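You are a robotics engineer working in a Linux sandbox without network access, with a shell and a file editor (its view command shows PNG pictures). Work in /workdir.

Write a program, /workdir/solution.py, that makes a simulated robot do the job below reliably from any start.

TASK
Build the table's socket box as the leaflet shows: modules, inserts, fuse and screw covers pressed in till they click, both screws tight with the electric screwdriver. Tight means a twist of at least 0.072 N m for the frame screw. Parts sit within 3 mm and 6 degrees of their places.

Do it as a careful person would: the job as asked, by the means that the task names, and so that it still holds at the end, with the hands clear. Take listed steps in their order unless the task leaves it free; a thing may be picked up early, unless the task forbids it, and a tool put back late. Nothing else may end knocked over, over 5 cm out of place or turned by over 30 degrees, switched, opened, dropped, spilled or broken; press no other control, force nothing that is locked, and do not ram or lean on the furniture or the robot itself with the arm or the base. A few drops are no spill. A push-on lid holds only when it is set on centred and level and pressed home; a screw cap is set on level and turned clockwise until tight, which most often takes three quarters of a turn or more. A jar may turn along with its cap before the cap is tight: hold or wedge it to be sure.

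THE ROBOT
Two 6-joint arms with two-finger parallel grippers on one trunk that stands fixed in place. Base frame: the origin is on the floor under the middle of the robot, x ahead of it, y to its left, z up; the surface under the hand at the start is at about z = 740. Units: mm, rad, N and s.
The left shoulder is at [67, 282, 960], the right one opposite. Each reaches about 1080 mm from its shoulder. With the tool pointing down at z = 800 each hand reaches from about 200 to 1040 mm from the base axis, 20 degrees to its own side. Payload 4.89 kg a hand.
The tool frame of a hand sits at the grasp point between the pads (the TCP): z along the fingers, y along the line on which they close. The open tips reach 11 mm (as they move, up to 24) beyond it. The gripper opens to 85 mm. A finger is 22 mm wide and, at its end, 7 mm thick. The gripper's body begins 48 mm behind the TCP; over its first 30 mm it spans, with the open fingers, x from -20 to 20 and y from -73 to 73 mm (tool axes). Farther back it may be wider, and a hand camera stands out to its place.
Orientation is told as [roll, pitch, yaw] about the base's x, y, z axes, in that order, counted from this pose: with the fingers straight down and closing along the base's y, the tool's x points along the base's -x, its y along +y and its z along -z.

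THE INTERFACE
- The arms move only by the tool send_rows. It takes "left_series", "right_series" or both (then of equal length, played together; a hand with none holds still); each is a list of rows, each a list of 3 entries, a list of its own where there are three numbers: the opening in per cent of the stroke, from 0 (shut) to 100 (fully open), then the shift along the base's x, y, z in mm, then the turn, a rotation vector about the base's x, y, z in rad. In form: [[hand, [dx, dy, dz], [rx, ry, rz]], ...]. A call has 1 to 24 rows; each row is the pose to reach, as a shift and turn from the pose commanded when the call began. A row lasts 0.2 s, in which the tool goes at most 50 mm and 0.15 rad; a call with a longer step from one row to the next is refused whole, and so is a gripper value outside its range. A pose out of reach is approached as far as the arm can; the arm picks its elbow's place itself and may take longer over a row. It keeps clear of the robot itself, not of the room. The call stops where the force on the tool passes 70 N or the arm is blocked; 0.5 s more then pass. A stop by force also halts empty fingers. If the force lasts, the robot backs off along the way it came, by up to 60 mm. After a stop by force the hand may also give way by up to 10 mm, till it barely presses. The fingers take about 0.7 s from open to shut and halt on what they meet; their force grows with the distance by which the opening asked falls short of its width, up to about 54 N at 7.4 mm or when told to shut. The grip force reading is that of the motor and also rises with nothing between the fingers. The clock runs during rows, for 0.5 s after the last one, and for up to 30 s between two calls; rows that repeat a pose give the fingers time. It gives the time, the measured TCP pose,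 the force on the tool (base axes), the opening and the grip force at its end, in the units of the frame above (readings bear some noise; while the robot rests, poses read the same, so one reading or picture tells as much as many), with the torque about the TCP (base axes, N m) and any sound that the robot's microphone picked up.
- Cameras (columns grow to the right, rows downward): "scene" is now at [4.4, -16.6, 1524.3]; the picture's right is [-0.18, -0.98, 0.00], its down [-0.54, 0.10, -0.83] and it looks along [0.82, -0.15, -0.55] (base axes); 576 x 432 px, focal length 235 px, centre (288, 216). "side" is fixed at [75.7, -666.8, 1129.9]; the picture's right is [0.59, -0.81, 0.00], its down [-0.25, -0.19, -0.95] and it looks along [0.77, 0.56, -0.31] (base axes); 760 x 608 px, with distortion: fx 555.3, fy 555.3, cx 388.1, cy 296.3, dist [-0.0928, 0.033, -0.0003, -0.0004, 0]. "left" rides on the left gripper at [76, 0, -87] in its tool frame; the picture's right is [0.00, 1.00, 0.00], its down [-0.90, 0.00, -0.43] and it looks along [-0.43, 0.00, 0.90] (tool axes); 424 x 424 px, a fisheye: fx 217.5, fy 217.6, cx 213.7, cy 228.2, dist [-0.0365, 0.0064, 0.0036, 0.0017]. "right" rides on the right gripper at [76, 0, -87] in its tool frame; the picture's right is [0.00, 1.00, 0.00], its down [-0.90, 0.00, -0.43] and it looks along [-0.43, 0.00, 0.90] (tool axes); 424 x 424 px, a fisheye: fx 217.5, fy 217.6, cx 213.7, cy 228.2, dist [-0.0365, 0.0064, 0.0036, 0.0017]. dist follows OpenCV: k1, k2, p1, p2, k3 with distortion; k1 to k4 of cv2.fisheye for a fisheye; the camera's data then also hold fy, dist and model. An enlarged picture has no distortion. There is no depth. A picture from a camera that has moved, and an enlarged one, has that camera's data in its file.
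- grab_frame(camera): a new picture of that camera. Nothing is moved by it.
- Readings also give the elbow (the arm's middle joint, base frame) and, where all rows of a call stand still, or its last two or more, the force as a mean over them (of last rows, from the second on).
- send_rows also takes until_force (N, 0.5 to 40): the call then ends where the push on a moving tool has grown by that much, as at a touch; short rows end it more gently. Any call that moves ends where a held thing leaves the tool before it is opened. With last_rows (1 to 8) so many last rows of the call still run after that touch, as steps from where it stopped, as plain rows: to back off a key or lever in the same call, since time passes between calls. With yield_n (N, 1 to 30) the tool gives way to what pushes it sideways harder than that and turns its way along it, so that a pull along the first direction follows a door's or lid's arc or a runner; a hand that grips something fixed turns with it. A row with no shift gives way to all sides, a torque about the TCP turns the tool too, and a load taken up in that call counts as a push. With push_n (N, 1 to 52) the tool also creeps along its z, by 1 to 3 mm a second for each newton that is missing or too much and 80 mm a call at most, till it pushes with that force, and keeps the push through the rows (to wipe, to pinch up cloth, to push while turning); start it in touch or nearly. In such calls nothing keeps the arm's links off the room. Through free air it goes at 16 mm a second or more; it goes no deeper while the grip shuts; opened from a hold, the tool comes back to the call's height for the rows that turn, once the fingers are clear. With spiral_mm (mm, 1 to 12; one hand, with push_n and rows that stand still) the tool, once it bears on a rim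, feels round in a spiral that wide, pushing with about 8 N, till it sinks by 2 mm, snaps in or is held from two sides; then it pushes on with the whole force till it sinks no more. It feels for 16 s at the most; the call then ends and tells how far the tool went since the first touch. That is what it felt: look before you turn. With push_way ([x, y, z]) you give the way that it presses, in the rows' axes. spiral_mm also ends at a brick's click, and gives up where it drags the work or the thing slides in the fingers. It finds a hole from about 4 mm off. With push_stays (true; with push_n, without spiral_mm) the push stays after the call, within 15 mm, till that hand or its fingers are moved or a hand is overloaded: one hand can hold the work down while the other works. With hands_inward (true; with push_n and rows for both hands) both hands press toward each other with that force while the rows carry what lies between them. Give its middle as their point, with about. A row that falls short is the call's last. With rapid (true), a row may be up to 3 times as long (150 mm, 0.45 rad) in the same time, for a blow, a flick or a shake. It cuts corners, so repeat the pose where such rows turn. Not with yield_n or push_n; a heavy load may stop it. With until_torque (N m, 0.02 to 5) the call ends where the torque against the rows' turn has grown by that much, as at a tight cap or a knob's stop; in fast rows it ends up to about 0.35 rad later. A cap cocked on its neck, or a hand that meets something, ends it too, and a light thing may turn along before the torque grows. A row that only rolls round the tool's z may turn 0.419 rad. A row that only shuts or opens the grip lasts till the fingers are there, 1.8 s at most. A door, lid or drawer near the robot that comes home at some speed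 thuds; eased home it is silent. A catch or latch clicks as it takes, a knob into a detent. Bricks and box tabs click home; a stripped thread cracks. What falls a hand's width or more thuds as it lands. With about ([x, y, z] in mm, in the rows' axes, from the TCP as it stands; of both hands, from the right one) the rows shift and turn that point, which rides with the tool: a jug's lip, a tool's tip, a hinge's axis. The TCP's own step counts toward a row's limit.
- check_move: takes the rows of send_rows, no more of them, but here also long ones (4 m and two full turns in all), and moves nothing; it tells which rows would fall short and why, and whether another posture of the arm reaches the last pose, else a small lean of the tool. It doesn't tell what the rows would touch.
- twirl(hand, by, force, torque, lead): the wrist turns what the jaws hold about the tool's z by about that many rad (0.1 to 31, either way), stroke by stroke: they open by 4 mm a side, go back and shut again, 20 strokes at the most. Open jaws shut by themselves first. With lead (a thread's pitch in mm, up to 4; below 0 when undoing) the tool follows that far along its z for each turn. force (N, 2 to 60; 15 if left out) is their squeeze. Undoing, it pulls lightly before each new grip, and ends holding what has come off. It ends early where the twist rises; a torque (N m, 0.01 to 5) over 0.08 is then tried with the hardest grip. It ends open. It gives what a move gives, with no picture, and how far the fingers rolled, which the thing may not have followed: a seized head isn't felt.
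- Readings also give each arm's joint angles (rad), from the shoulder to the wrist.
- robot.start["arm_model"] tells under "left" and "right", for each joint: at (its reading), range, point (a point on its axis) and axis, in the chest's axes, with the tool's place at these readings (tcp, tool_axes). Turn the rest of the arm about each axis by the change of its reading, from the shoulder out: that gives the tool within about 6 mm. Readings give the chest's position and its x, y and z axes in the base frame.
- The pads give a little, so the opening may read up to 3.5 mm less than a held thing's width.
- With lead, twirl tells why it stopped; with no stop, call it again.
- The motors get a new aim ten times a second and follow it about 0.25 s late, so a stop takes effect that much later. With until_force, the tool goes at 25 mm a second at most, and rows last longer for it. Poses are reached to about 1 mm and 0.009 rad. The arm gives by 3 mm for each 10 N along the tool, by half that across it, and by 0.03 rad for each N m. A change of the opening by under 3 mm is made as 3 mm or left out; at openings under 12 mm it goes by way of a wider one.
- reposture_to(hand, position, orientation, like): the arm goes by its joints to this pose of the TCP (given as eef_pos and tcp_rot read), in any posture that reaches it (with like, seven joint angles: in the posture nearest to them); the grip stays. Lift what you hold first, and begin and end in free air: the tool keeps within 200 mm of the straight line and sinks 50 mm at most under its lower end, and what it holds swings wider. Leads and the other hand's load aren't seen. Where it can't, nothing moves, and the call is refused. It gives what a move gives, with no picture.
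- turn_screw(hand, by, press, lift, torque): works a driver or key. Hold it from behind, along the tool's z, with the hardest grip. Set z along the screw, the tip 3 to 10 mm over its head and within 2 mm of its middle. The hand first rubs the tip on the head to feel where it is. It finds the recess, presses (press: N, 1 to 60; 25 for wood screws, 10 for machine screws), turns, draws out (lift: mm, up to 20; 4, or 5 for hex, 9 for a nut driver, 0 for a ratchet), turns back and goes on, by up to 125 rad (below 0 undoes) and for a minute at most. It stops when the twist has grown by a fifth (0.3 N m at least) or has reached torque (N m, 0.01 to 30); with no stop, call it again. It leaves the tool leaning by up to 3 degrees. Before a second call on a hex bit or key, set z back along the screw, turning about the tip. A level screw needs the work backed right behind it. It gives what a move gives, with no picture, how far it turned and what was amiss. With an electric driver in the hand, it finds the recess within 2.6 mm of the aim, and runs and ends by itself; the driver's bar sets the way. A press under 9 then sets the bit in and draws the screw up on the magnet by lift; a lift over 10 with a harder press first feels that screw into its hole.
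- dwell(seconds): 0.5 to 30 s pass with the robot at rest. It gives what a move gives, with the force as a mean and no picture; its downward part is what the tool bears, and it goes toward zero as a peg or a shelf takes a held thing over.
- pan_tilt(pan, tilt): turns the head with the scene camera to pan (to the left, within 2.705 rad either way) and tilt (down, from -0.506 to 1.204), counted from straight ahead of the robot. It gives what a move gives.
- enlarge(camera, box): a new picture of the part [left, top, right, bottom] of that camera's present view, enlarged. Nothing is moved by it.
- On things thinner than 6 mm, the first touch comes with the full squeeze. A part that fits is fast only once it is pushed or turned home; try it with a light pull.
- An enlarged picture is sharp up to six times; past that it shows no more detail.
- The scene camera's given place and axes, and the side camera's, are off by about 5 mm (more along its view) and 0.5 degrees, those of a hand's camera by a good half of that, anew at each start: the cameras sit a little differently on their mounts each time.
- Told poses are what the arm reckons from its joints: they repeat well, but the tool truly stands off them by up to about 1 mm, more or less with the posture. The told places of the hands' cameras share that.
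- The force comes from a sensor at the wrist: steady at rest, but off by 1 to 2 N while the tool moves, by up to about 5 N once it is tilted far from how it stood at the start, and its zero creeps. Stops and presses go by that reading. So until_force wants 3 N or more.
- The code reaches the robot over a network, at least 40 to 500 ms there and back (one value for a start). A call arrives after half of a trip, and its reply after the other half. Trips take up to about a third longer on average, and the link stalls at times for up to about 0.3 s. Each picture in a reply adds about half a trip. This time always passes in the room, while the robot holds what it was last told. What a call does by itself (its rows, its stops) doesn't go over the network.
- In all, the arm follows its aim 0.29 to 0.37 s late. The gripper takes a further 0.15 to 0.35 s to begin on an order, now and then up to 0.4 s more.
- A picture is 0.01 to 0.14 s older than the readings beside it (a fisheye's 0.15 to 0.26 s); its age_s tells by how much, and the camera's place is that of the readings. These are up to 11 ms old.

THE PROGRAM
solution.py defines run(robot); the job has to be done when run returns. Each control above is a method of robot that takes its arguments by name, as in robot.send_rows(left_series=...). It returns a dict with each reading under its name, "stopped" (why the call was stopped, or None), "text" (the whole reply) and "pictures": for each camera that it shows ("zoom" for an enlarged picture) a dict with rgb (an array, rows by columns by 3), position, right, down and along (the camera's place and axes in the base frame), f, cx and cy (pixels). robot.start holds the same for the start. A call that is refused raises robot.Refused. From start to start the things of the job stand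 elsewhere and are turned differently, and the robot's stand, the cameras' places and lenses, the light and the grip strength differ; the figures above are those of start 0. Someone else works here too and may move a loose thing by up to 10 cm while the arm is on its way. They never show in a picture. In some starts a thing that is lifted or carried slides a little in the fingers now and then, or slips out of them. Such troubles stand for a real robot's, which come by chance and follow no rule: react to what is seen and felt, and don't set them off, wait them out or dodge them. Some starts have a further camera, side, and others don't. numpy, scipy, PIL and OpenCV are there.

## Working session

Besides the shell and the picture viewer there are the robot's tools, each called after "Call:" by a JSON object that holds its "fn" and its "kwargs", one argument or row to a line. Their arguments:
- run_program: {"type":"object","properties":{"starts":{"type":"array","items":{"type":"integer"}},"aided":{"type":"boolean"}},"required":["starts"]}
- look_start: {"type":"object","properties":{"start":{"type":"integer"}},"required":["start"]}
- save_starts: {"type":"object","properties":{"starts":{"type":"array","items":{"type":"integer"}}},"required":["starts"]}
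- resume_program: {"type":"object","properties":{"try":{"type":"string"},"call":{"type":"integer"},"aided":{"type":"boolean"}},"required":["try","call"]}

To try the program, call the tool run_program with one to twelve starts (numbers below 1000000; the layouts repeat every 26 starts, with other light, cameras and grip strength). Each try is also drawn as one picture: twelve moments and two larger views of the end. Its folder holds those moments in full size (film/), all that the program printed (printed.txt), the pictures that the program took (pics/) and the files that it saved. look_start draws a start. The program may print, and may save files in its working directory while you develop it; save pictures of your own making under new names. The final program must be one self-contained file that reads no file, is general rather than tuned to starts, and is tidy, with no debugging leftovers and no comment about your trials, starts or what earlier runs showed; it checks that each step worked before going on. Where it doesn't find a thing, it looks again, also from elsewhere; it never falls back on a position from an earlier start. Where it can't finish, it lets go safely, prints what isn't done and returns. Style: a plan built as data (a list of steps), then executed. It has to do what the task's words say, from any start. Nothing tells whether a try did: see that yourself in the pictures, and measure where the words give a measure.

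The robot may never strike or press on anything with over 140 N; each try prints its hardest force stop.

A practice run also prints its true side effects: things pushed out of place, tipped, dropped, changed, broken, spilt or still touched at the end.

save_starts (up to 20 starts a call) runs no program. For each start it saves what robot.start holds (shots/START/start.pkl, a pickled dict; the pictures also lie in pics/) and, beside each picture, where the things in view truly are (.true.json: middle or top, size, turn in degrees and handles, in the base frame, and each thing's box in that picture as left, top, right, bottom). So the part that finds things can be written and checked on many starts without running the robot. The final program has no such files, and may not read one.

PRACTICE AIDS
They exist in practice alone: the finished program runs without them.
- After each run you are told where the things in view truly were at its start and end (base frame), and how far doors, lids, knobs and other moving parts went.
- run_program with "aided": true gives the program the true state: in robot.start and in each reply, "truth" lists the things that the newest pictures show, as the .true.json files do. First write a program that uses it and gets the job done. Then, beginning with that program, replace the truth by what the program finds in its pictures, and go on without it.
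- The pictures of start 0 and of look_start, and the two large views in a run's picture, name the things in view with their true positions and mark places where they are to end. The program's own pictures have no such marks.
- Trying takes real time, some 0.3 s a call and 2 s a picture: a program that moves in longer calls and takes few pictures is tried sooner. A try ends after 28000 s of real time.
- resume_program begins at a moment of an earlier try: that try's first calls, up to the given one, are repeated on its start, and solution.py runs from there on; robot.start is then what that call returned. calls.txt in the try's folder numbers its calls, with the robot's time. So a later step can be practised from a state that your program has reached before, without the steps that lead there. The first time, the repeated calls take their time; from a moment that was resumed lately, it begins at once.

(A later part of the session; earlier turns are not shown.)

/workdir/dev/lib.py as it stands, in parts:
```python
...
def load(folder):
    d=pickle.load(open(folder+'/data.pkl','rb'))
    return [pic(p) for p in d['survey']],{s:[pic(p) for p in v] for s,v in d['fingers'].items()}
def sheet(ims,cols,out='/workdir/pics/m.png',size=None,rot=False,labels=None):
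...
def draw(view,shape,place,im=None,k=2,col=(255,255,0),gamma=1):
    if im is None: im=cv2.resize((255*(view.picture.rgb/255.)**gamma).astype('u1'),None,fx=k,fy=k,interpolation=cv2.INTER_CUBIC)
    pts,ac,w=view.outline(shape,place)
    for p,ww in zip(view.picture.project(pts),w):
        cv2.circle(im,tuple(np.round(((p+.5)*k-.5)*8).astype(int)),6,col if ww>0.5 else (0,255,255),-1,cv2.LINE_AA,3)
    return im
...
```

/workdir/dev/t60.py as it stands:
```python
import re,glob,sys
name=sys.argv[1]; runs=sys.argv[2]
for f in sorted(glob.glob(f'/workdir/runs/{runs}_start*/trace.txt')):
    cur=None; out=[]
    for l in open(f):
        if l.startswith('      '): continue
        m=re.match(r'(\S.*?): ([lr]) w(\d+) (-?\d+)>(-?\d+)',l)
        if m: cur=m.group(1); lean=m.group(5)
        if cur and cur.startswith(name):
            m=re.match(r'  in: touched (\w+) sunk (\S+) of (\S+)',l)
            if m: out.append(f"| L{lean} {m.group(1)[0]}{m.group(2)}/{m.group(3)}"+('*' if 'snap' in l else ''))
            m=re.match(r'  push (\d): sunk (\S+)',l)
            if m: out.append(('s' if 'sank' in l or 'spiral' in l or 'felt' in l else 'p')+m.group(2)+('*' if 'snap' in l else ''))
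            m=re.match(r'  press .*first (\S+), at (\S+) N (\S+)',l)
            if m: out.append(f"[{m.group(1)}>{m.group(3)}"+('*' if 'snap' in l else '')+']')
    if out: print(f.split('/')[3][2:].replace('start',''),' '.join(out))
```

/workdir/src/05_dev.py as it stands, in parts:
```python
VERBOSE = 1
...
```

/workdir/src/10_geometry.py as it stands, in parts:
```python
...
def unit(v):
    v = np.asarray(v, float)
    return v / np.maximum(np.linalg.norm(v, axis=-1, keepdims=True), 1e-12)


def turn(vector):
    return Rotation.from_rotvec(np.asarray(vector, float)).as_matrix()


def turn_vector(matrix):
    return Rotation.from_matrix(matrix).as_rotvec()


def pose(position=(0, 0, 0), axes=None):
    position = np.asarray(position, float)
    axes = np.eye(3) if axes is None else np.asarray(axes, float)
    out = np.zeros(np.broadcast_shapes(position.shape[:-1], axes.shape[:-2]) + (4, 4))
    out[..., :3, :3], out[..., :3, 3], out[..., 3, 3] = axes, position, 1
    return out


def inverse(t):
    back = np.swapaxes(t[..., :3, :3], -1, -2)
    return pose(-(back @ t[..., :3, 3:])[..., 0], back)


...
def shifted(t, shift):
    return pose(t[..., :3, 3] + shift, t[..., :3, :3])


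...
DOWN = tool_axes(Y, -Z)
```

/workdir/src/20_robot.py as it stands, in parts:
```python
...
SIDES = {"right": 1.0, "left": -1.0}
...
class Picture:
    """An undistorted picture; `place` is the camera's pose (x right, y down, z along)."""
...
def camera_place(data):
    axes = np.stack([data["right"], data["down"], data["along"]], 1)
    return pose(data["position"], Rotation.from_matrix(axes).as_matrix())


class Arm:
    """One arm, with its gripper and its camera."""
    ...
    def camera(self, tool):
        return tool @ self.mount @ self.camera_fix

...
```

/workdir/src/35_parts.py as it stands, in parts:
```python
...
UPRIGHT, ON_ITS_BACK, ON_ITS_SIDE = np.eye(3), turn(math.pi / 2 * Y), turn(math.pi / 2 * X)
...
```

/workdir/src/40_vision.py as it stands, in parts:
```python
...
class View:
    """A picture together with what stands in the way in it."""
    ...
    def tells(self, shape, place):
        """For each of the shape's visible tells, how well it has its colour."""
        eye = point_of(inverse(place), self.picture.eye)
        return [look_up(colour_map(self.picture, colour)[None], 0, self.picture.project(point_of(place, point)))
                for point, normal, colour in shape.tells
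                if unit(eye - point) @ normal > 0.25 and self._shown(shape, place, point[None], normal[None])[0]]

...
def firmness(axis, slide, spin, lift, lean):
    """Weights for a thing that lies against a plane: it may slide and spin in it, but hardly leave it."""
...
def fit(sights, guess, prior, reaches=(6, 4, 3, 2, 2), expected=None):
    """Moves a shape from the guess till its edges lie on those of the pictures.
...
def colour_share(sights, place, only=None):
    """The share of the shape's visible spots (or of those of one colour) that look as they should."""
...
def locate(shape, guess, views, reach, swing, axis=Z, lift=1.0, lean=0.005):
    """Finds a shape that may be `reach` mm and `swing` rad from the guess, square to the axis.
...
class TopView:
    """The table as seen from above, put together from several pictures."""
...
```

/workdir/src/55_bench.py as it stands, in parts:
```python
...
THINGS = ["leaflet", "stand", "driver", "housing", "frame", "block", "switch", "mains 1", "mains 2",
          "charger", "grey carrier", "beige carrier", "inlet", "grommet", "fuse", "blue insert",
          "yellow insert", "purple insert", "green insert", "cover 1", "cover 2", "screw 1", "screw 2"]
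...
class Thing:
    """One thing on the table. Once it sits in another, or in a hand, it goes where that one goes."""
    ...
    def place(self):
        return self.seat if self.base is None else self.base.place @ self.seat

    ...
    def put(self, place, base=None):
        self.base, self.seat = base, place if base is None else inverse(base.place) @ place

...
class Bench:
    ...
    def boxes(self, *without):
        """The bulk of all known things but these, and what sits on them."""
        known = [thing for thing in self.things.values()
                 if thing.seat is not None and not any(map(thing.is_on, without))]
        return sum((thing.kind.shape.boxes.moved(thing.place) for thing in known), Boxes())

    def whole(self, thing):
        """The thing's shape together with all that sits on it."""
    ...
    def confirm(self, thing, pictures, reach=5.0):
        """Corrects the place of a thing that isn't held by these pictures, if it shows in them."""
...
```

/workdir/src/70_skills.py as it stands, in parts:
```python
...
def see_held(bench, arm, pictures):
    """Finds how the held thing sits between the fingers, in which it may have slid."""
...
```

```bash
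cd /workdir && cat > dev/offl.py <<'E'
exec(open('/workdir/dev/lib.py').read())
def state(run,n):
    st=pickle.load(open(glob.glob(f'/workdir/runs/{run}/ck{n}.pkl')[-1],'rb'))
    b=Bench.__new__(Bench); b.things={k:Thing(k) for k in THINGS}; b.arms={}
    for s,d in st['arms'].items():
        a=b.arms[s]=Arm.__new__(Arm); a.__dict__.update(d); a.held=a.held and b.things[a.held]
    for k,(base,seat) in st['things'].items(): b[k].base,b[k].seat=base and (b.things.get(base) or b.arms[base]),seat
    for k,f in st.get('flags',{}).items(): b[k].__dict__.update(f)
    b.top=TopView.__new__(TopView); b.top.on_table=st['on_table']
    return b
def saved(run,n,arm,opening):
    d=json.load(open(f'/workdir/runs/{run}/pics/{n:03d}_zoom.json'))
    rgb=cv2.imread(f'/workdir/runs/{run}/pics/{n:03d}_zoom.png')[:,:,::-1].copy()
    tool=camera_place(d)@inverse(arm.mount)
    return Picture(rgb,arm.camera(tool),d['f'],np.array([d['cx'],d['cy']])-0.5,tool,opening,arm.table)
def rv(a,b): return np.degrees(turn_vector(a[:3,:3]@b[:3,:3].T))
E
cat > dev/t70.py <<'E'
exec(open('/workdir/dev/offl.py').read())
b=state('069_start63',526); fr,ho=b['frame'],b['housing']; R='068_start63'
for side in SIDES:
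    p=saved(R,604,b.arms[side],66); print(side,p.tool[:3,3],rv(p.tool,pose(axes=DOWN)))
arm=b.arms['left']
print('frame',fr.place[:3,3],'housing',ho.place[:3,3],rv(ho.place,pose()))
for n in (604,605,614,615,617,618):
    p=saved(R,n,arm,56); print(n,p.tool[:3,3],rv(p.tool,pose(axes=DOWN)))
for n in (624,625,626,627,628,629,630,631,632,633,634): 
    f=glob.glob(f'/workdir/runs/069_start63/pics/*')
print(sorted(os.path.basename(x) for x in f if x.endswith('png'))[-12:])
E
python3 dev/t70.py; grep -A25 'ck 526' runs/069_start63/trace.txt | cut -c1-200
```

```text
right [673.25 115.75 776.7 ] [-0.08  0.33 88.72]
left [672.14 117.45 776.89] [-0.02  0.34 88.71]
frame [673.42 171.54 746.56] housing [831.63  51.36 758.48] [  0.01   0.09 -92.48]
604 [672.14 117.45 776.89] [-0.02  0.34 88.71]
605 [672.14 117.45 776.89] [-0.02  0.34 88.71]
614 [828.41  -1.5  818.92] [ 0.11 -0.14 87.66]
615 [828.41  -1.5  818.92] [ 0.11 -0.14 87.66]
617 [827.48  -2.56 817.75] [ 0.15 -0.14 87.66]
618 [827.48  -2.57 817.74] [ 0.14 -0.14 87.65]
['558_zoom.png', '567_zoom.png', '569_zoom.png', '583_zoom.png', '584_zoom.png', '585_zoom.png', '589_zoom.png', '590_zoom.png', '599_zoom.png', '600_zoom.png', '602_zoom.png', '603_zoom.png']
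ck 526 14 fit in the frame
      r n10 d[-179.6  300.9   -5.8] at [646.2 219.8 829.8] err [-0.24  0.3  -0.44] [-1.  8. -1.] F[0. 1. 0.] w0.0   
      r n2 d[ -7.3  12.3 -24. ] at [638.9 232.  806.4] err [-0.14  0.1   0.31] [ 3. -1.  4.] F[0. 0. 0.] w0.0 {'until_force': 9}  
  #87 inspect frame 0.88 lead 10.0 [ 0.9 -0.4 -1.2] true-est [ 0.7 -0.1  0.7] tilt 0/0
frame: r w56 0>0 c0.7
      r n1 d[0. 0. 0.] at [639.  231.9 806.4] err [-0.   -0.02  0.24] [ 2. -1.  3.] F[0. 1. 0.] w64.0   
      r n6 d[  34.2 -115.8   22.3] at [673.4 115.8 829. ] err [ 0.19 -0.35  0.51] [ 0.  3. -1.] F[-0.  1.  0.] w63.6   
      r n3 d[ -0.    0.1 -51.3] at [673.9 115.9 776.9] err [ 0.69 -0.25 -0.33] [-4.  3.  1.] F[-0.  0.  1.] w63.6 {'until_force': 9}  
  #88 confirm frame 0.86 [-0.2 -0.1 -1.3]
      r n2 d[-0.3 -0.  -1.3] at [672.8 115.8 776.3] err [-0.23 -0.26  0.38] [-4.  3.  1.] F[-0.  1.  0.] w63.6   
      r n17 d[  0.    0.  -23.6] at [673.4 115.8 757.1] err [ 0.41 -0.22  4.69] [-3.  2.  1.] F[-0.  1.  1.] w64.0 {'until_force': 4} stopped in row 15 (right hand): the force on the tool changed by a
      r n9 d[-0.4  0.2 -4.7] at [673.5 115.9 757.1] err [ 0.51 -0.12  4.69] [-1.  2.  1.] F[0. 1. 1.] w64.0 {'until_force': 4} stopped in row 4 (right hand): the force on the tool changed by as much a
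  take: touched -1.2 floor 2.6 force [0. 1. 1.]
      r n2 d[-0.5  0.2  2.6] at [672.3 116.7 759.2] err [-0.73  0.64 -0.48] [ 7. -5.  1.] F[0. 1. 0.] w63.6   
      r n1 d[0. 0. 0.] at [672.3 116.6 759.4] err [-0.36  0.22 -0.04] [4. 3. 1.] F[-1.  1.  0.] w56.0   
  take: width 56.0 force [-1.  1.  0.] seat [ 0.6 -0.8  0.1]
      r n3 d[ 0.  0. 10.] at [672.5 116.4 769.1] err [-0.04 -0.05 -0.33] [-1.  4. -1.] F[ 0.  1. -2.] w56.0   
      r n6 d[109.1 -83.6  70. ] at [781.7  32.7 839.6] err [ 0.09 -0.18  0.25] [ 5.  1. -2.] F[-0.  1. -2.] w56.0   
      r n5 d[ 47.7 -36.5 -20.7] at [829.1  -3.9 818.7] err [-0.2  -0.24  0.05] [1. 1. 1.] F[ 0.  1. -2.] w56.0 {'until_force': 9}  
  #89 held 0.79 [ 1.  -0.  -1.8] 0.0 true-est [0.6 0.9 1.2] tilt 1/0
  #90 confirm housing 0.83 [-0.3 -0.4 -1.4]
  line up [-0.02  0.81 -1.75] 0.003
      r n2 d[-0.2  0.6 -1.6] at [828.7  -2.8 817.2] err [-0.35  0.27  0.19] [ 1.  2. -0.] F[-0.  1. -1.] w56.0   
  #91 held 0.78 [-0.1  0.  -0.1] 0.0 true-est [1.1 0.7 0.5] tilt 1/0
  #92 confirm housing 0.84 [-0.3  0.  -1.2]
  line up [ 0.14 -0.38 -0.13] 0.003
```

```bash
cd /workdir && cat > dev/t70.py <<'E'
exec(open('/workdir/dev/offl.py').read())
b=state('069_start63',526); fr,ho=b['frame'],b['housing']; R='068_start63'
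for side in SIDES:
    arm=b.arms[side]; print(side,arm.table,np.median(saved(R,604,arm,64).rgb[150:250,150:250],(0,1)), arm.camera_fix[:3,3])
import sys
arm=b.arms[sys.argv[1]]
ps=[saved(R,n,arm,64) for n in (604,605)]
b.confirm(fr,ps); print('frame',fr.place[:3,3],rv(fr.place,pose()))
arm.tool=ps[0].tool@pose([0,0,17.5]); arm.held=fr
grasp_tool=pose(arm.tool[:3,3],arm.tool[:3,:3])
fr.put(fr.place,arm)
print(fr.seat[:3,3])
class R_: last={}
arm.robot=R_
os.chdir('/tmp'); os.system('rm -f /tmp/d0*'); VERBOSE=3
ims=[]
for ns in ((614,615),(617,618)):
    ps=[saved(R,n,arm,56) for n in ns]; arm.tool=ps[0].tool
    see_held(b,arm,ps); b.confirm(ho,ps,4.0)
    goal=ho.place@pose((0,0,25.5+18))
    print('frame',fr.place[:3,3],rv(fr.place,pose()),'housing',ho.place[:3,3],rv(ho.place,pose()),'off',(goal-fr.place)[:3,3])
    for p in ps:
        im=draw(View(p,b.boxes(fr)),fr.kind.shape,fr.place,k=2,gamma=0.6)
        ims.append(draw(View(p,b.boxes(ho)),b.whole(ho),ho.place,im,k=2,col=(255,0,0)))
sheet(ims,2,size=800)
E
python3 dev/t70.py right
```

```text
right [100. 111.  93.] [74. 83. 71.] [ 0.84 -0.76 -5.76]
left [84. 97. 85.] [74. 83. 71.] [ 1.83 -1.96 -6.47]
frame [674.34 170.85 744.01] [ 0.01 -0.01 88.89]
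[-55.27   0.06  14.93]
  #1 held 0.71 [ 0.5  0.1 -0.1] 0.1 
  #2 confirm housing 0.84 [-0.5 -0.8 -1.6]
frame [831.6   51.55 804.01] [ 0.1  -0.44 87.74] housing [831.15  50.6  758.45] [ -0.    -0.03 -92.34] off [-0.46 -0.92 -2.06]
  #3 held 0.76 [ 0.1 -0.2 -0. ] 0.0 
  #4 confirm housing 0.84 [ 0.1  0.  -1.3]
frame [830.85  50.39 802.91] [ 0.11 -0.43 87.57] housing [831.3   50.63 758.68] [ -0.02  -0.03 -92.46] off [ 0.44  0.26 -0.72]
```

View /workdir/pics/m.png

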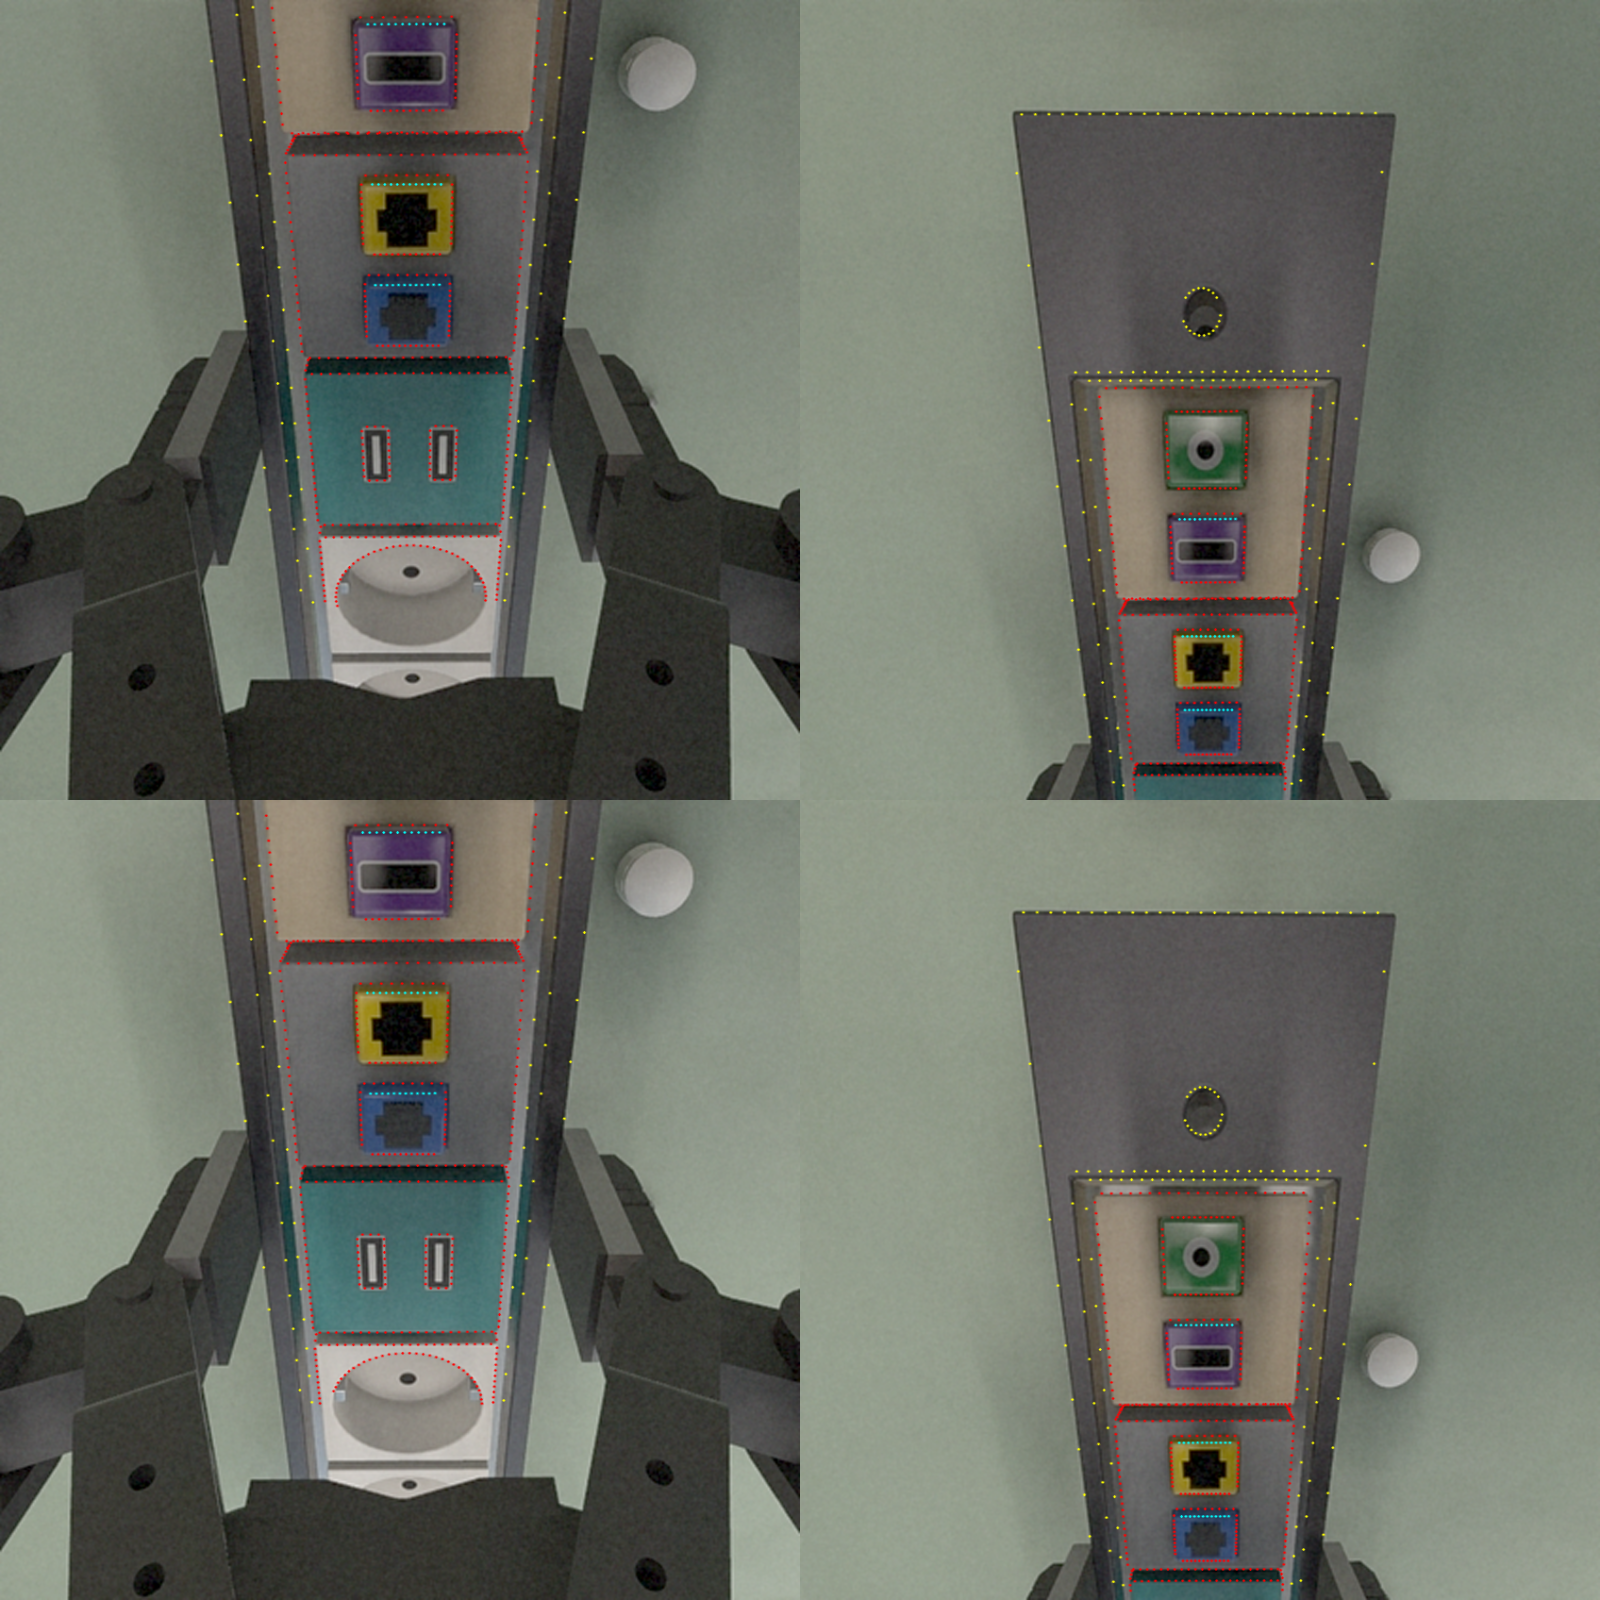

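```bash
cd /workdir && python3 dev/t60.py frame '0[56]' | tail -60 | cut -c1-200; grep '^ck' runs/069_start61/trace.txt | tr '\n' ';'; cat > dev/t71.py <<'E'
exec(open('/workdir/dev/offl.py').read())
R='068_start61'
b=state('069_start61',sorted(int(os.path.basename(f)[2:-4]) for f in glob.glob('/workdir/runs/069_start61/ck*'))[7])
for n in (373,380,390,392,403):
    p=saved(R,n,b.arms['left'],17); print(n,p.tool[:3,3],p.tool[:3,2],p.tool[:3,1])
print(b['beige carrier'].place, b['purple insert'].place)
E
python3 dev/t71.py; awk '$1>330 && $1<385' runs/068_start61/calls.txt | tr '\n' ';'
```

```text
ck 34 1 fit in the inlet;ck 59 2 fit in the grommet;ck 87 3 fit in the switch;ck 116 4 fit in the mains 1;ck 143 5 fit in the mains 2;ck 170 6 fit in the charger;ck 197 7 fit carrier the grey carrier;ck 272 8 fit carrier the beige carrier;ck 364 9 fit in the fuse;ck 394 10 fit in the blue insert;ck 422 11 fit in the yellow insert;ck 470 12 fit in the purple insert;ck 512 13 fit in the green insert;ck 547 14 fit in the frame;ck 595 end;373 [ 661.06 -144.41  815.14] [-0.22 -0.13 -0.97] [ 0.5  -0.87  0.  ]
380 [ 670.61 -171.39  783.65] [-0.39  0.78 -0.5 ] [ 0.9   0.44 -0.  ]
390 [672.3  326.02 828.  ] [ 0.12  0.49 -0.87] [-0.97  0.24  0.  ]
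392 [671.22 323.11 834.2 ] [ 0.12  0.49 -0.87] [-0.97  0.24  0.  ]
403 [674.09 341.26 831.82] [-0.    0.01 -1.  ] [0.24 0.97 0.01]
[[ -0.97  -0.24   0.   664.05]
 [  0.24  -0.97  -0.   342.16]
 [  0.     0.     1.   761.98]
 [  0.     0.     0.     1.  ]] [[  -0.      0.18    0.98  680.77]
 [   0.      0.98   -0.18 -127.48]
 [  -1.     -0.     -0.    747.16]
 [   0.      0.      0.      1.  ]]
331 808.8 s enlarge;332 810.9 s send_rows;333 815.3 s send_rows;334 817.2 s send_rows;335 818.7 s send_rows;336 820.6 s send_rows;337 822.3 s send_rows;338 827.9 s send_rows;339 830.2 s send_rows;340 832.7 s send_rows;341 833.1 s enlarge;342 835.1 s send_rows;343 835.6 s enlarge;344 837.7 s send_rows;345 841.1 s send_rows;346 842.8 s send_rows;347 844.5 s send_rows;348 847.5 s send_rows;349 852.6 s send_rows;350 853.9 s send_rows;351 856.4 s send_rows;352 858.9 s send_rows;353 859.4 s enlarge;354 861.3 s send_rows;355 862.6 s send_rows;356 865.8 s send_rows;357 867.6 s send_rows;358 869.1 s send_rows;359 871.0 s send_rows;360 875.5 s send_rows;361 877.4 s send_rows;362 883.5 s send_rows;363 885.0 s send_rows;364 886.5 s send_rows;365 888.0 s send_rows;366 889.3 s send_rows;367 890.9 s send_rows;368 892.3 s send_rows;369 893.9 s send_rows;370 896.0 s send_rows;371 898.9 s send_rows;372 901.6 s send_rows;373 902.0 s enlarge;374 904.5 s send_rows;375 905.0 s enlarge;376 907.5 s send_rows;377 908.0 s enlarge;378 910.4 s send_rows;379 910.8 s enlarge;380 913.3 s send_rows;381 913.7 s enlarge;382 916.2 s send_rows;383 916.7 s enlarge;384 919.2 s send_rows;
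```

```bash
cd /workdir && cat > dev/t71.py <<'E'
exec(open('/workdir/dev/offl.py').read())
R='068_start61'
b=state('069_start61',197); th,ca=b['purple insert'],b['beige carrier']
for side in SIDES:
    arm=b.arms[side]; print(side,arm.table,np.median(saved(R,380,arm,25).rgb[20:60,150:250],(0,1)), arm.camera_fix[:3,3])
arm=b.arms[sys.argv[1]]
class R_: last={}
arm.robot=R_
os.chdir('/tmp'); os.system('rm -f /tmp/d0*'); VERBOSE=3
b['blue insert'].put(None); b['fuse'].put(None)
p=saved(R,380,arm,25)
best=max((locate(th.kind.shape,pose((671.5,-145+dy,747.5),turn(np.radians(a)*Z)@ON_ITS_BACK),[View(p)],10,0.2) for a in (116,-64) for dy in (-15,0,15)),key=lambda f:f[1]+0.2*np.mean(View(p).tells(th.kind.shape,f[0]) or 0))
th.put(best[0]); print(best)
ims=[draw(View(p),th.kind.shape,th.place,k=2,gamma=0.6)]
tool=p.tool.copy(); tool[2,3]=float(sys.argv[2]); arm.tool=tool; th.put(th.place,arm); arm.held=th; print(th.seat)
for n in (390,392):
    p=saved(R,n,arm,15); arm.tool=p.tool
    before=th.place
    see_held(b,arm,[p]); ca.put(pose((665,336,762),ca.place[:3,:3])) if n==390 else 0; b.confirm(ca,[p],4.0)
    print(th.place[:3,3],rv(th.place,pose()),ca.place[:3,3],(inverse(ca.place)@th.place)[:3,3])
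    im=draw(View(p,b.boxes(th)),th.kind.shape,th.place,k=2,gamma=0.6)
    im=draw(View(p,b.boxes(th)),th.kind.shape,before,im,k=2,col=(0,255,0))
    ims.append(draw(View(p,b.boxes(ca)),b.whole(ca),ca.place,im,k=2,col=(255,0,0)))
sheet(ims,3,size=533)
E
python3 dev/t71.py left 763; cat dev/t60.py; grep -h 'purple insert: \|blue insert: ' runs/069_start61/trace.txt
```

```text
right [110. 119.  98.] [126. 135. 114.] [-2.11 -3.79 -2.21]
left [111. 129. 110.] [126. 135. 114.] [-1.28 -0.45 -2.38]
(array([[  -0.  ,   -0.9 ,   -0.43,  659.64],
       [  -0.  ,   -0.43,    0.9 , -144.76],
       [  -1.  ,    0.  ,    0.  ,  747.46],
       [   0.  ,    0.  ,    0.  ,    1.  ]]), 0.5453322965326047)
[[-0.87  0.01  0.5   0.93]
 [ 0.   -1.    0.01  2.02]
 [ 0.5   0.01  0.87 32.64]
 [ 0.    0.    0.    1.  ]]
  #0 held 0.42 [0.9 0.1 1.6] -0.0 
  #1 confirm beige carrier 0.74 [-0.3  9.   1.5]
[673.85 341.62 797.42] [-141.02 -110.75    1.04] [664.7  344.97 763.47] [-9.66  0.82 33.96]
  #2 held 0.48 [2.  0.1 3.5] -0.0 
  #3 confirm beige carrier 0.79 [-0.2  0.2  1.4]
[672.68 338.76 799.63] [-141.02 -110.73    1.04] [664.47 345.16 763.41] [-9.46  4.13 36.24]
import re,glob,sys
name=sys.argv[1]; runs=sys.argv[2]
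for f in sorted(glob.glob(f'/workdir/runs/{runs}_start*/trace.txt')):
    cur=None; out=[]
    for l in open(f):
        if l.startswith('      '): continue
        m=re.match(r'(\S.*?): ([lr]) w(\d+) (-?\d+)>(-?\d+)',l)
        if m: cur=m.group(1); lean=m.group(5)
        if cur and cur.startswith(name):
            m=re.match(r'  in: touched (\w+) sunk (\S+) of (\S+)',l)
            if m: out.append(f"| L{lean} {m.group(1)[0]}{m.group(2)}/{m.group(3)}"+('*' if 'snap' in l else ''))
            m=re.match(r'  push (\d): sunk (\S+)',l)
            if m: out.append(('s' if 'sank' in l or 'spiral' in l or 'felt' in l else 'p')+m.group(2)+('*' if 'snap' in l else ''))
            m=re.match(r'  press .*first (\S+), at (\S+) N (\S+)',l)
            if m: out.append(f"[{m.group(1)}>{m.group(3)}"+('*' if 'snap' in l else '')+']')
    if out: print(f.split('/')[3][2:].replace('start',''),' '.join(out))
blue insert: l w17 60>-30 c2.5
purple insert: r w17 -30>60 c3.2 via [ 654. -104.] z1
purple insert: l w17 0>0 c0.1
blue insert: l w15 0>0 c0.2
purple insert: l w17 0>0 c0.2
```

View /workdir/pics/m.png

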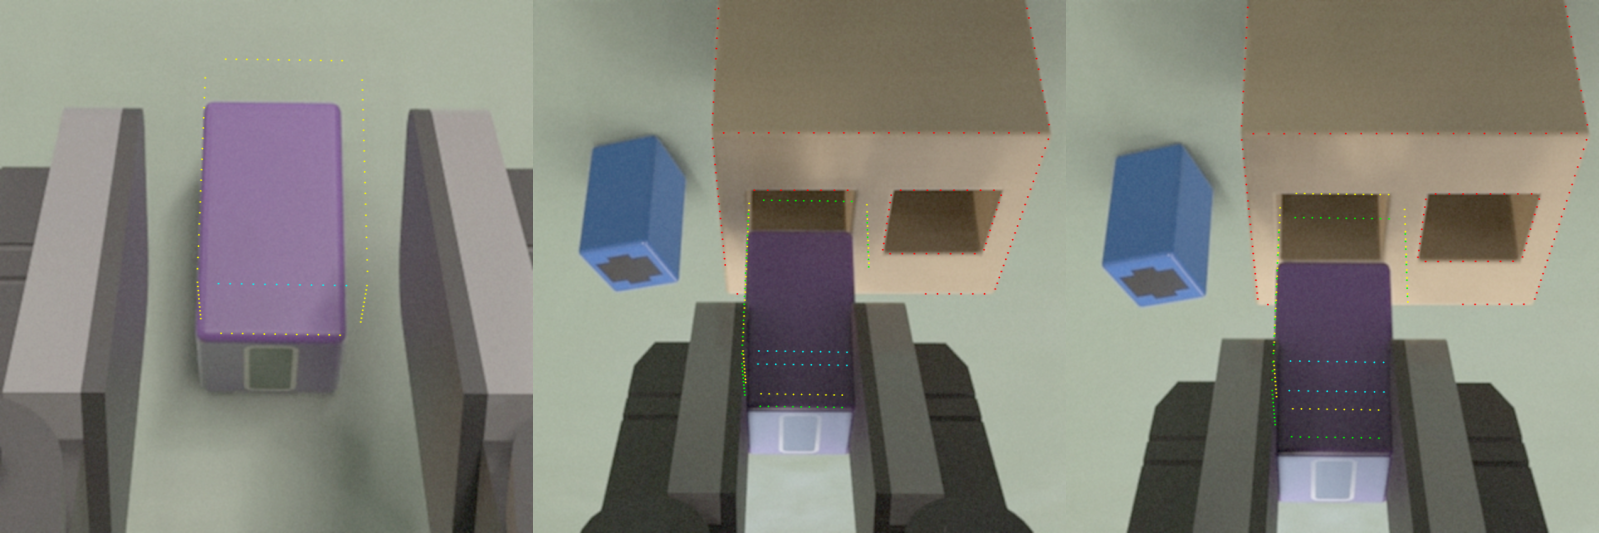

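```bash
cd /workdir && python3 dev/t60.py frame '0[56]?' | tail -70 | cut -c1-200; sed -i 's/pose((671.5,-145+dy,747.5),turn(np.radians(a)\*Z)@ON_ITS_BACK)/pose((659.5,-145+dy,748.5),turn(np.radians(a+90)*Z)@ON_ITS_SIDE)/; s/saved(R,380,arm,25)$/saved(R,380,arm,23)/' dev/t71.py && python3 dev/t71.py left 763
```

```text
1_1 | L0 F12.6/12.8 [-0.0>-0.2] [-0.4>-0.5]
1_13 | L0 T-1.5/12.0 p-1.4 s12.8 [-0.3>-0.4] [-0.2>-0.3]
1_3 | L0 F11.6/12.8 [0.6>0.4] [-0.1>-0.2]
1_4 | L0 T8.5/12.4 [-0.6>-0.7] [-0.4>-0.4]
1_5 | L0 T0.8/13.4 p4.2 p4.0 p2.8 | L0 T11.7/12.9 [-0.3>-0.4] [-0.1>-0.3]
1_6 | L0 F12.1/12.1 [-0.1>-0.2] [0.0>-0.1]
1_8 | L0 F12.3/12.6 [-0.2>-0.3] [-0.4>-0.5]
2_14 | L0 T11.2/12.9 [-0.3>-0.5] [0.2>0.2]
2_15 | L0 F12.0/12.8 [0.1>-0.0] [-0.3>-0.4]
2_16 | L0 T12.2/12.6 [0.1>-0.1] [-0.3>-0.3]
2_17 | L0 F12.4/13.0 [0.1>-0.1] [-0.2>-0.3]
2_18 | L0 T-0.7/12.5 p4.3 p11.5 [-0.4>-0.6] [-0.2>-0.4]
2_20 | L0 T0.7/12.5 p2.2 p3.6 p4.7 p4.7 s16.3 [0.1>-0.1] [-0.2>-0.4]
2_21 | L0 F11.8/12.5 [0.0>-0.1] [-0.2>-0.4]
2_22 | L0 F12.3/13.0 [-0.5>-0.6] [-0.2>-0.3]
2_23 | L0 F12.1/12.9 [0.5>0.4] [-0.3>-0.4]
2_25 | L0 T1.4/13.0 p1.4 s9.2 [-0.6>-0.8] [-0.5>-0.6]
8_26 | L15 T11.3/13.0 [-0.1>-0.2] [-0.4>-0.5]
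8_28 | L0 F12.8/12.4 [-0.7>-0.8] [-0.6>-0.8]
8_30 | L0 F11.6/12.9 [-1.0>-1.1] [-0.1>-0.3]
8_33 | L0 F11.7/12.2 [1.1>0.9] [0.6>0.5]
8_35 | L0 T0.1/11.5 p12.4 [0.7>0.6] [0.2>-0.1]
8_36 | L0 T0.3/13.5 p0.3 s10.7 [-2.1>-2.2] [-0.7>-0.8]
8_37 | L0 F11.5/11.8 [-0.6>-0.7] [-0.1>-0.2]
8_38 | L0 F12.1/12.7 [0.0>-0.1] [-0.3>-0.4]
8_44 | L0 F12.0/12.5 [-0.5>-0.6] [0.1>0.0]
8_45 | L0 T-0.4/12.9 p11.2 [-1.2>-1.4] [-0.1>-0.2]
8_48 | L0 F11.4/12.3 [-1.1>-1.2] [-0.2>-0.3]
8_50 | L0 F12.4/12.7 [-0.5>-0.6] [-0.0>-0.2]
9_27 | L0 T3.8/12.6 p12.6 [0.1>-0.1] [-0.2>-0.3]
9_29 | L0 F11.7/13.3 [-0.7>-0.8] [-0.3>-0.4]
9_31 | L0 F12.1/12.5 [1.1>0.9] [-0.6>-0.8]
9_32 | L0 F12.2/12.8 [0.4>0.3] [0.2>0.1]
9_34 | L0 T3.6/12.9 p4.7 p4.7 p10.4 [-0.1>-0.3] [-0.1>-0.2]
9_39 | L0 F12.3/12.6 [-1.1>-1.2] [-0.1>-0.2]
9_41 | L0 F12.6/13.0 [0.6>0.5] [-0.4>-0.5]
9_42 | L0 F11.8/12.5 [1.0>0.8] [-0.4>-0.5]
9_43 | L0 T12.0/13.5 [-1.3>-1.4] [-0.1>-0.3]
9_46 | L0 F12.1/12.9 [0.3>0.2] [-0.4>-0.5]
9_47 | L0 F12.5/12.5 [-0.4>-0.5] [-0.4>-0.5]
5_49 | L0 F11.9/13.1 [-0.4>-0.5] [-0.2>-0.4]
5_51 | L0 F11.7/12.4 [-0.9>-1.0] [0.2>0.1]
5_52 | L0 T1.8/12.7 p7.7 [0.9>0.8] [-0.2>-0.4]
5_53 | L0 F12.2/12.6 [0.1>0.0] [-0.3>-0.4]
5_55 | L0 F11.9/12.4 [-0.3>-0.6] [0.1>-0.1]
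5_56 | L0 F11.7/12.3 [-0.6>-0.7] [-0.2>-0.3]
5_57 | L0 F12.5/12.3 [0.1>-0.1] [-0.4>-0.5]
5_58 | L0 F10.7/10.5 [0.2>0.0] [-0.0>-0.1]
5_59 | L0 T6.1/12.6 p6.5 s15.8 [-0.7>-0.8] [-0.6>-0.7]
5_60 | L0 T11.5/12.7 [-0.8>-1.0] [-0.9>-1.0]
5_66 | L0 F11.9/12.4 [0.4>0.3] [-0.0>-0.1]
9_61 | L0 F11.9/12.4 [-0.7>-0.9] [-0.2>-0.3]
9_63 | L0 F11.0/11.4 [0.4>0.3] [-0.4>-0.5]
right [110. 119.  98.] [126. 135. 114.] [-2.11 -3.79 -2.21]
left [111. 129. 110.] [126. 135. 114.] [-1.28 -0.45 -2.38]
(array([[  -0.9 ,   -0.  ,   -0.44,  658.38],
       [  -0.44,   -0.  ,    0.9 , -145.33],
       [  -0.  ,    1.  ,    0.  ,  748.34],
       [   0.  ,    0.  ,    0.  ,    1.  ]]), 0.6865916463315055)
[[-0.    0.87  0.5   1.72]
 [-1.   -0.    0.    0.63]
 [ 0.   -0.5   0.87 32.25]
 [ 0.    0.    0.    1.  ]]
  #0 held 0.51 [-0.1  0.5 -0. ] -0.0 
  #1 confirm beige carrier 0.74 [-0.3  9.   1.5]
[674.58 340.56 799.27] [178.71 -21.19  -0.6 ] [664.71 344.99 763.47] [-10.64   1.68  35.81]
  #2 held 0.50 [-0.1  0.1 -0. ] -0.0 
  #3 confirm beige carrier 0.80 [-0.3  0.2  1.4]
[673.45 337.7  805.53] [178.71 -21.21  -0.61] [664.46 345.16 763.4 ] [-10.44   4.96  42.17]
```

View /workdir/pics/m.png

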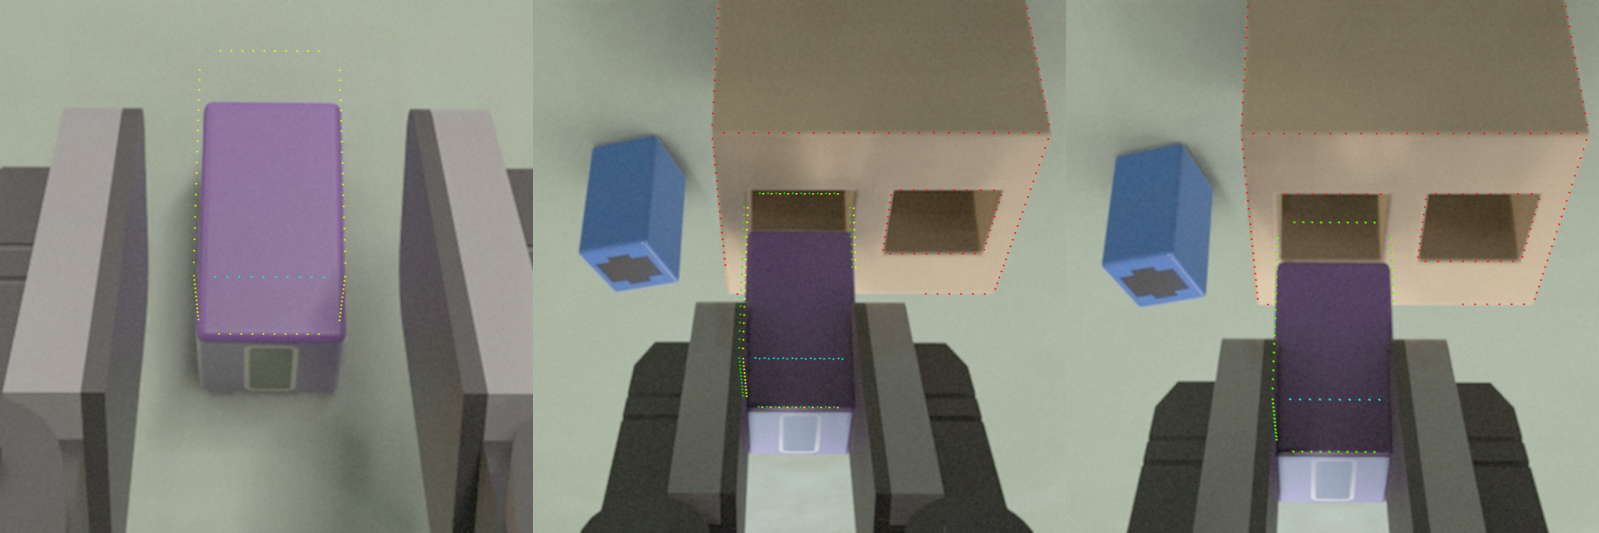

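```bash
cd /workdir && cat > dev/t71.py <<'E'
exec(open('/workdir/dev/offl.py').read())
R='068_start61'
b=state('069_start61',197); th,ca=b['purple insert'],b['beige carrier']
arm=b.arms['left']
class R_: last={}
arm.robot=R_
os.chdir('/tmp'); os.system('rm -f /tmp/d0*'); VERBOSE=3
b['blue insert'].put(None); b['fuse'].put(None)
p=saved(R,380,arm,23)
for dy in (-12,-9,-6,-3,0):
    g=pose((658.4-0.44*dy,-145.3+0.9*dy,748.5),turn(np.radians(206)*Z)@ON_ITS_SIDE)
    f=locate(th.kind.shape,g,[View(p)],1.5,0.02); print(dy,f[0][:3,3],f[1],View(p).tells(th.kind.shape,f[0]))
    if dy==-12 or f[1]>best[1]: best=f
th.put(best[0])
ims=[draw(View(p),th.kind.shape,th.place,k=2,gamma=0.6)]
ca.put(pose((664.7,345,762),ca.place[:3,:3]))
p=saved(R,390,arm,15); arm.tool=p.tool; arm.held=th
th.put(ca.place@pose((-10.5,0,12+23+6)),arm); print(th.seat)
for n in (390,392):
    p=saved(R,n,arm,15); arm.tool=p.tool
    before=th.place; S=[(View(p,b.boxes(th)),th.kind.shape)]
    f=fit(S,before,firmness(p.tool[:3,1],0.1,0.001,0.1,0.001)); print('plain',f[1],(f[0]-before)[:3,3],colour_share(S,f[0]),S[0][0].tells(th.kind.shape,f[0]))
    see_held(b,arm,[p]); b.confirm(ca,[p],4.0); print(colour_share(S,th.place),S[0][0].tells(th.kind.shape,th.place))
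    print(th.place[:3,3],ca.place[:3,3],(inverse(ca.place)@th.place)[:3,3])
    im=draw(View(p,b.boxes(th)),th.kind.shape,th.place,k=2,gamma=0.6)
    im=draw(View(p,b.boxes(th)),th.kind.shape,before,im,k=2,col=(0,255,0))
    ims.append(draw(View(p,b.boxes(ca)),b.whole(ca),ca.place,im,k=2,col=(255,0,0)))
sheet(ims,3,size=533)
E
python3 dev/t71.py
```

```text
-12 [ 663.18 -155.02  748.43] 0.5191975719403357 [np.float32(0.9360968), np.float32(0.32889503), np.float32(0.3731658), np.float32(0.55710614)]
-9 [ 661.37 -151.18  748.81] 0.4563388248328328 [np.float32(0.0), np.float32(0.0), np.float32(0.0), np.float32(0.0)]
-6 [ 660.17 -148.97  748.29] 0.5492916831857185 [np.float32(0.0), np.float32(0.0), np.float32(0.0), np.float32(0.0)]
-3 [ 658.89 -146.42  748.47] 0.6618520279445703 [np.float32(0.0), np.float32(0.0), np.float32(1.0), np.float32(1.0)]
0 [ 658.38 -145.34  748.36] 0.6895629625409903 [np.float32(1.0), np.float32(1.0), np.float32(1.0), np.float32(1.0)]
[[ 0.    0.87 -0.5  -1.93]
 [ 1.   -0.   -0.    1.12]
 [-0.   -0.5  -0.87 30.03]
 [ 0.    0.    0.    1.  ]]
plain 0.34717336094533696 [-0.23  0.06 -0.02] 0.5927283877418155 [np.float32(1.0), np.float32(1.0), np.float32(1.0), np.float32(1.0)]
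  #0 held 0.59 [ 1.9 -0.   3.2] 0.0 
  #1 confirm beige carrier 0.75 [ 0.  -0.   1.5]
0.8610026041666666 [np.float32(1.0), np.float32(1.0), np.float32(0.0), np.float32(0.30484658)]
[675.12 342.5  799.22] [664.7  344.97 763.47] [-10.69  -0.35  35.76]
plain 0.5597833878549859 [0.   0.05 0.05] 0.9075055803571429 [np.float32(1.0), np.float32(0.9163349), np.float32(0.0), np.float32(0.18204618)]
  #2 held 0.56 [-0.1  0.  -0. ] -0.0 
  #3 confirm beige carrier 0.80 [-0.2  0.2  1.4]
0.9075055803571429 [np.float32(1.0), np.float32(0.9163349), np.float32(0.0), np.float32(0.18204618)]
[674.04 339.64 805.47] [664.46 345.16 763.4 ] [-10.56   2.93  42.09]
```

View /workdir/pics/m.png

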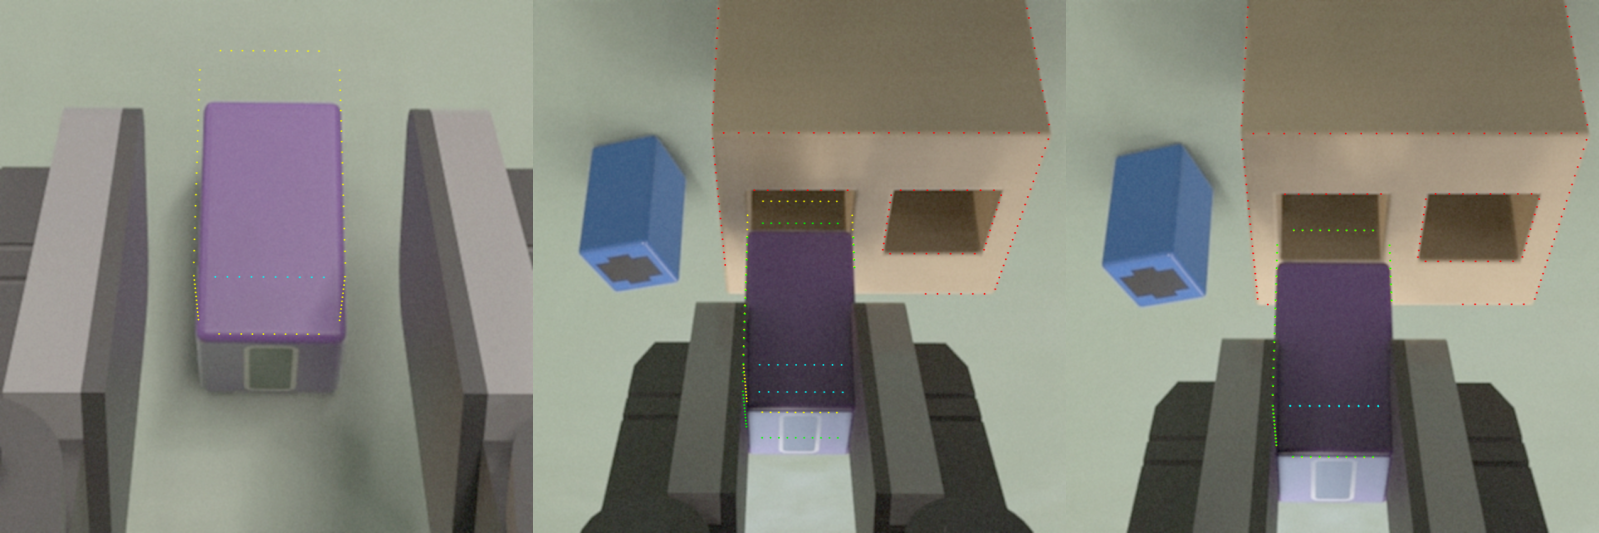

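```bash
cd /workdir && cat >> dev/t71.py <<'E'
p=saved(R,390,arm,15); arm.tool=p.tool
g=ca.place@pose((-10.5,0,12+23+6)); S=[(View(p,b.boxes(th)),th.kind.shape)]
closing,sight=p.tool[:3,1],p.place[:3,2]; way=unit(np.cross(closing,sight)); snug=firmness(closing,0.1,0.001,0.1,0.001)
ims=[]
for d in np.arange(-7,7.1,0.7):
    f=fit(S,shifted(g,d*way),snug); print(round(d,1),round(f[1],2),round(colour_share(S,f[0]),2),np.round(S[0][0].tells(th.kind.shape,f[0]),1),(f[0]-g)[:3,3])
    if abs(abs(d)-1.4)<0.1 or abs(abs(d)-2.1)<0.1: ims.append(draw(S[0][0],th.kind.shape,f[0],k=2,gamma=0.6))
p=saved(R,380,arm,23)
for dy in (-7,-8):
    g=pose((658.4-0.44*dy,-145.3+0.9*dy,748.5),turn(np.radians(206)*Z)@ON_ITS_SIDE); ims.append(draw(View(p),th.kind.shape,g,k=2,gamma=0.6))
sheet(ims,3,size=533)
E
python3 dev/t71.py | tail -21
```

```text
-7.0 0.33 0.55 [0.  0.  0.4 0.5] [0.84 3.88 5.76]
-6.3 0.32 0.58 [0.  0.  0.3 0.3] [0.94 3.44 5.18]
-5.6 0.32 0.48 [0. 0. 0. 0.] [0.84 3.06 4.62]
-4.9 0.32 0.64 [0.5 0.5 1.  1. ] [0.74 2.68 4.05]
-4.2 0.29 0.61 [0.2 0.2 1.  1. ] [0.62 2.3  3.46]
-3.5 0.3 0.53 [0.2 0.  1.  1. ] [0.51 1.89 2.83]
-2.8 0.35 0.57 [1.  1.  1.  0.9] [0.1  1.61 2.28]
-2.1 0.36 0.58 [1. 1. 1. 1.] [0.05 1.2  1.68]
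-1.4 0.47 0.7 [1. 1. 1. 1.] [0.02 0.68 0.77]
-0.7 0.5 0.67 [1.  1.  0.9 1. ] [-0.01  0.45  0.68]
0.0 0.48 0.8 [1. 1. 1. 1.] [-0.09 -0.11 -0.21]
0.7 0.48 0.79 [1. 1. 1. 1.] [-0.1  -0.19 -0.28]
1.4 0.34 0.61 [1.  0.9 1.  1. ] [-0.18 -0.78 -1.17]
2.1 0.4 0.66 [1. 1. 1. 1.] [-0.2  -1.17 -1.71]
2.8 0.41 0.62 [1.  1.  0.5 1. ] [-0.13 -1.59 -2.29]
3.5 0.4 0.62 [1.  1.  0.  0.1] [-0.18 -1.99 -2.86]
4.2 0.54 0.82 [1.  1.  0.  0.3] [-0.36 -2.6  -4.03]
4.9 0.55 0.85 [1.  1.  0.  0.3] [-0.41 -2.77 -4.05]
5.6 0.66 0.75 [0.1 0.  0.  0.2] [-0.54 -3.28 -4.66]
6.3 0.6 0.74 [0.1 0.  0.  0.2] [-0.55 -3.33 -4.8 ]
7.0 0.44 0.53 [0.2 0.  0.  0. ] [-0.74 -3.92 -5.8 ]
```

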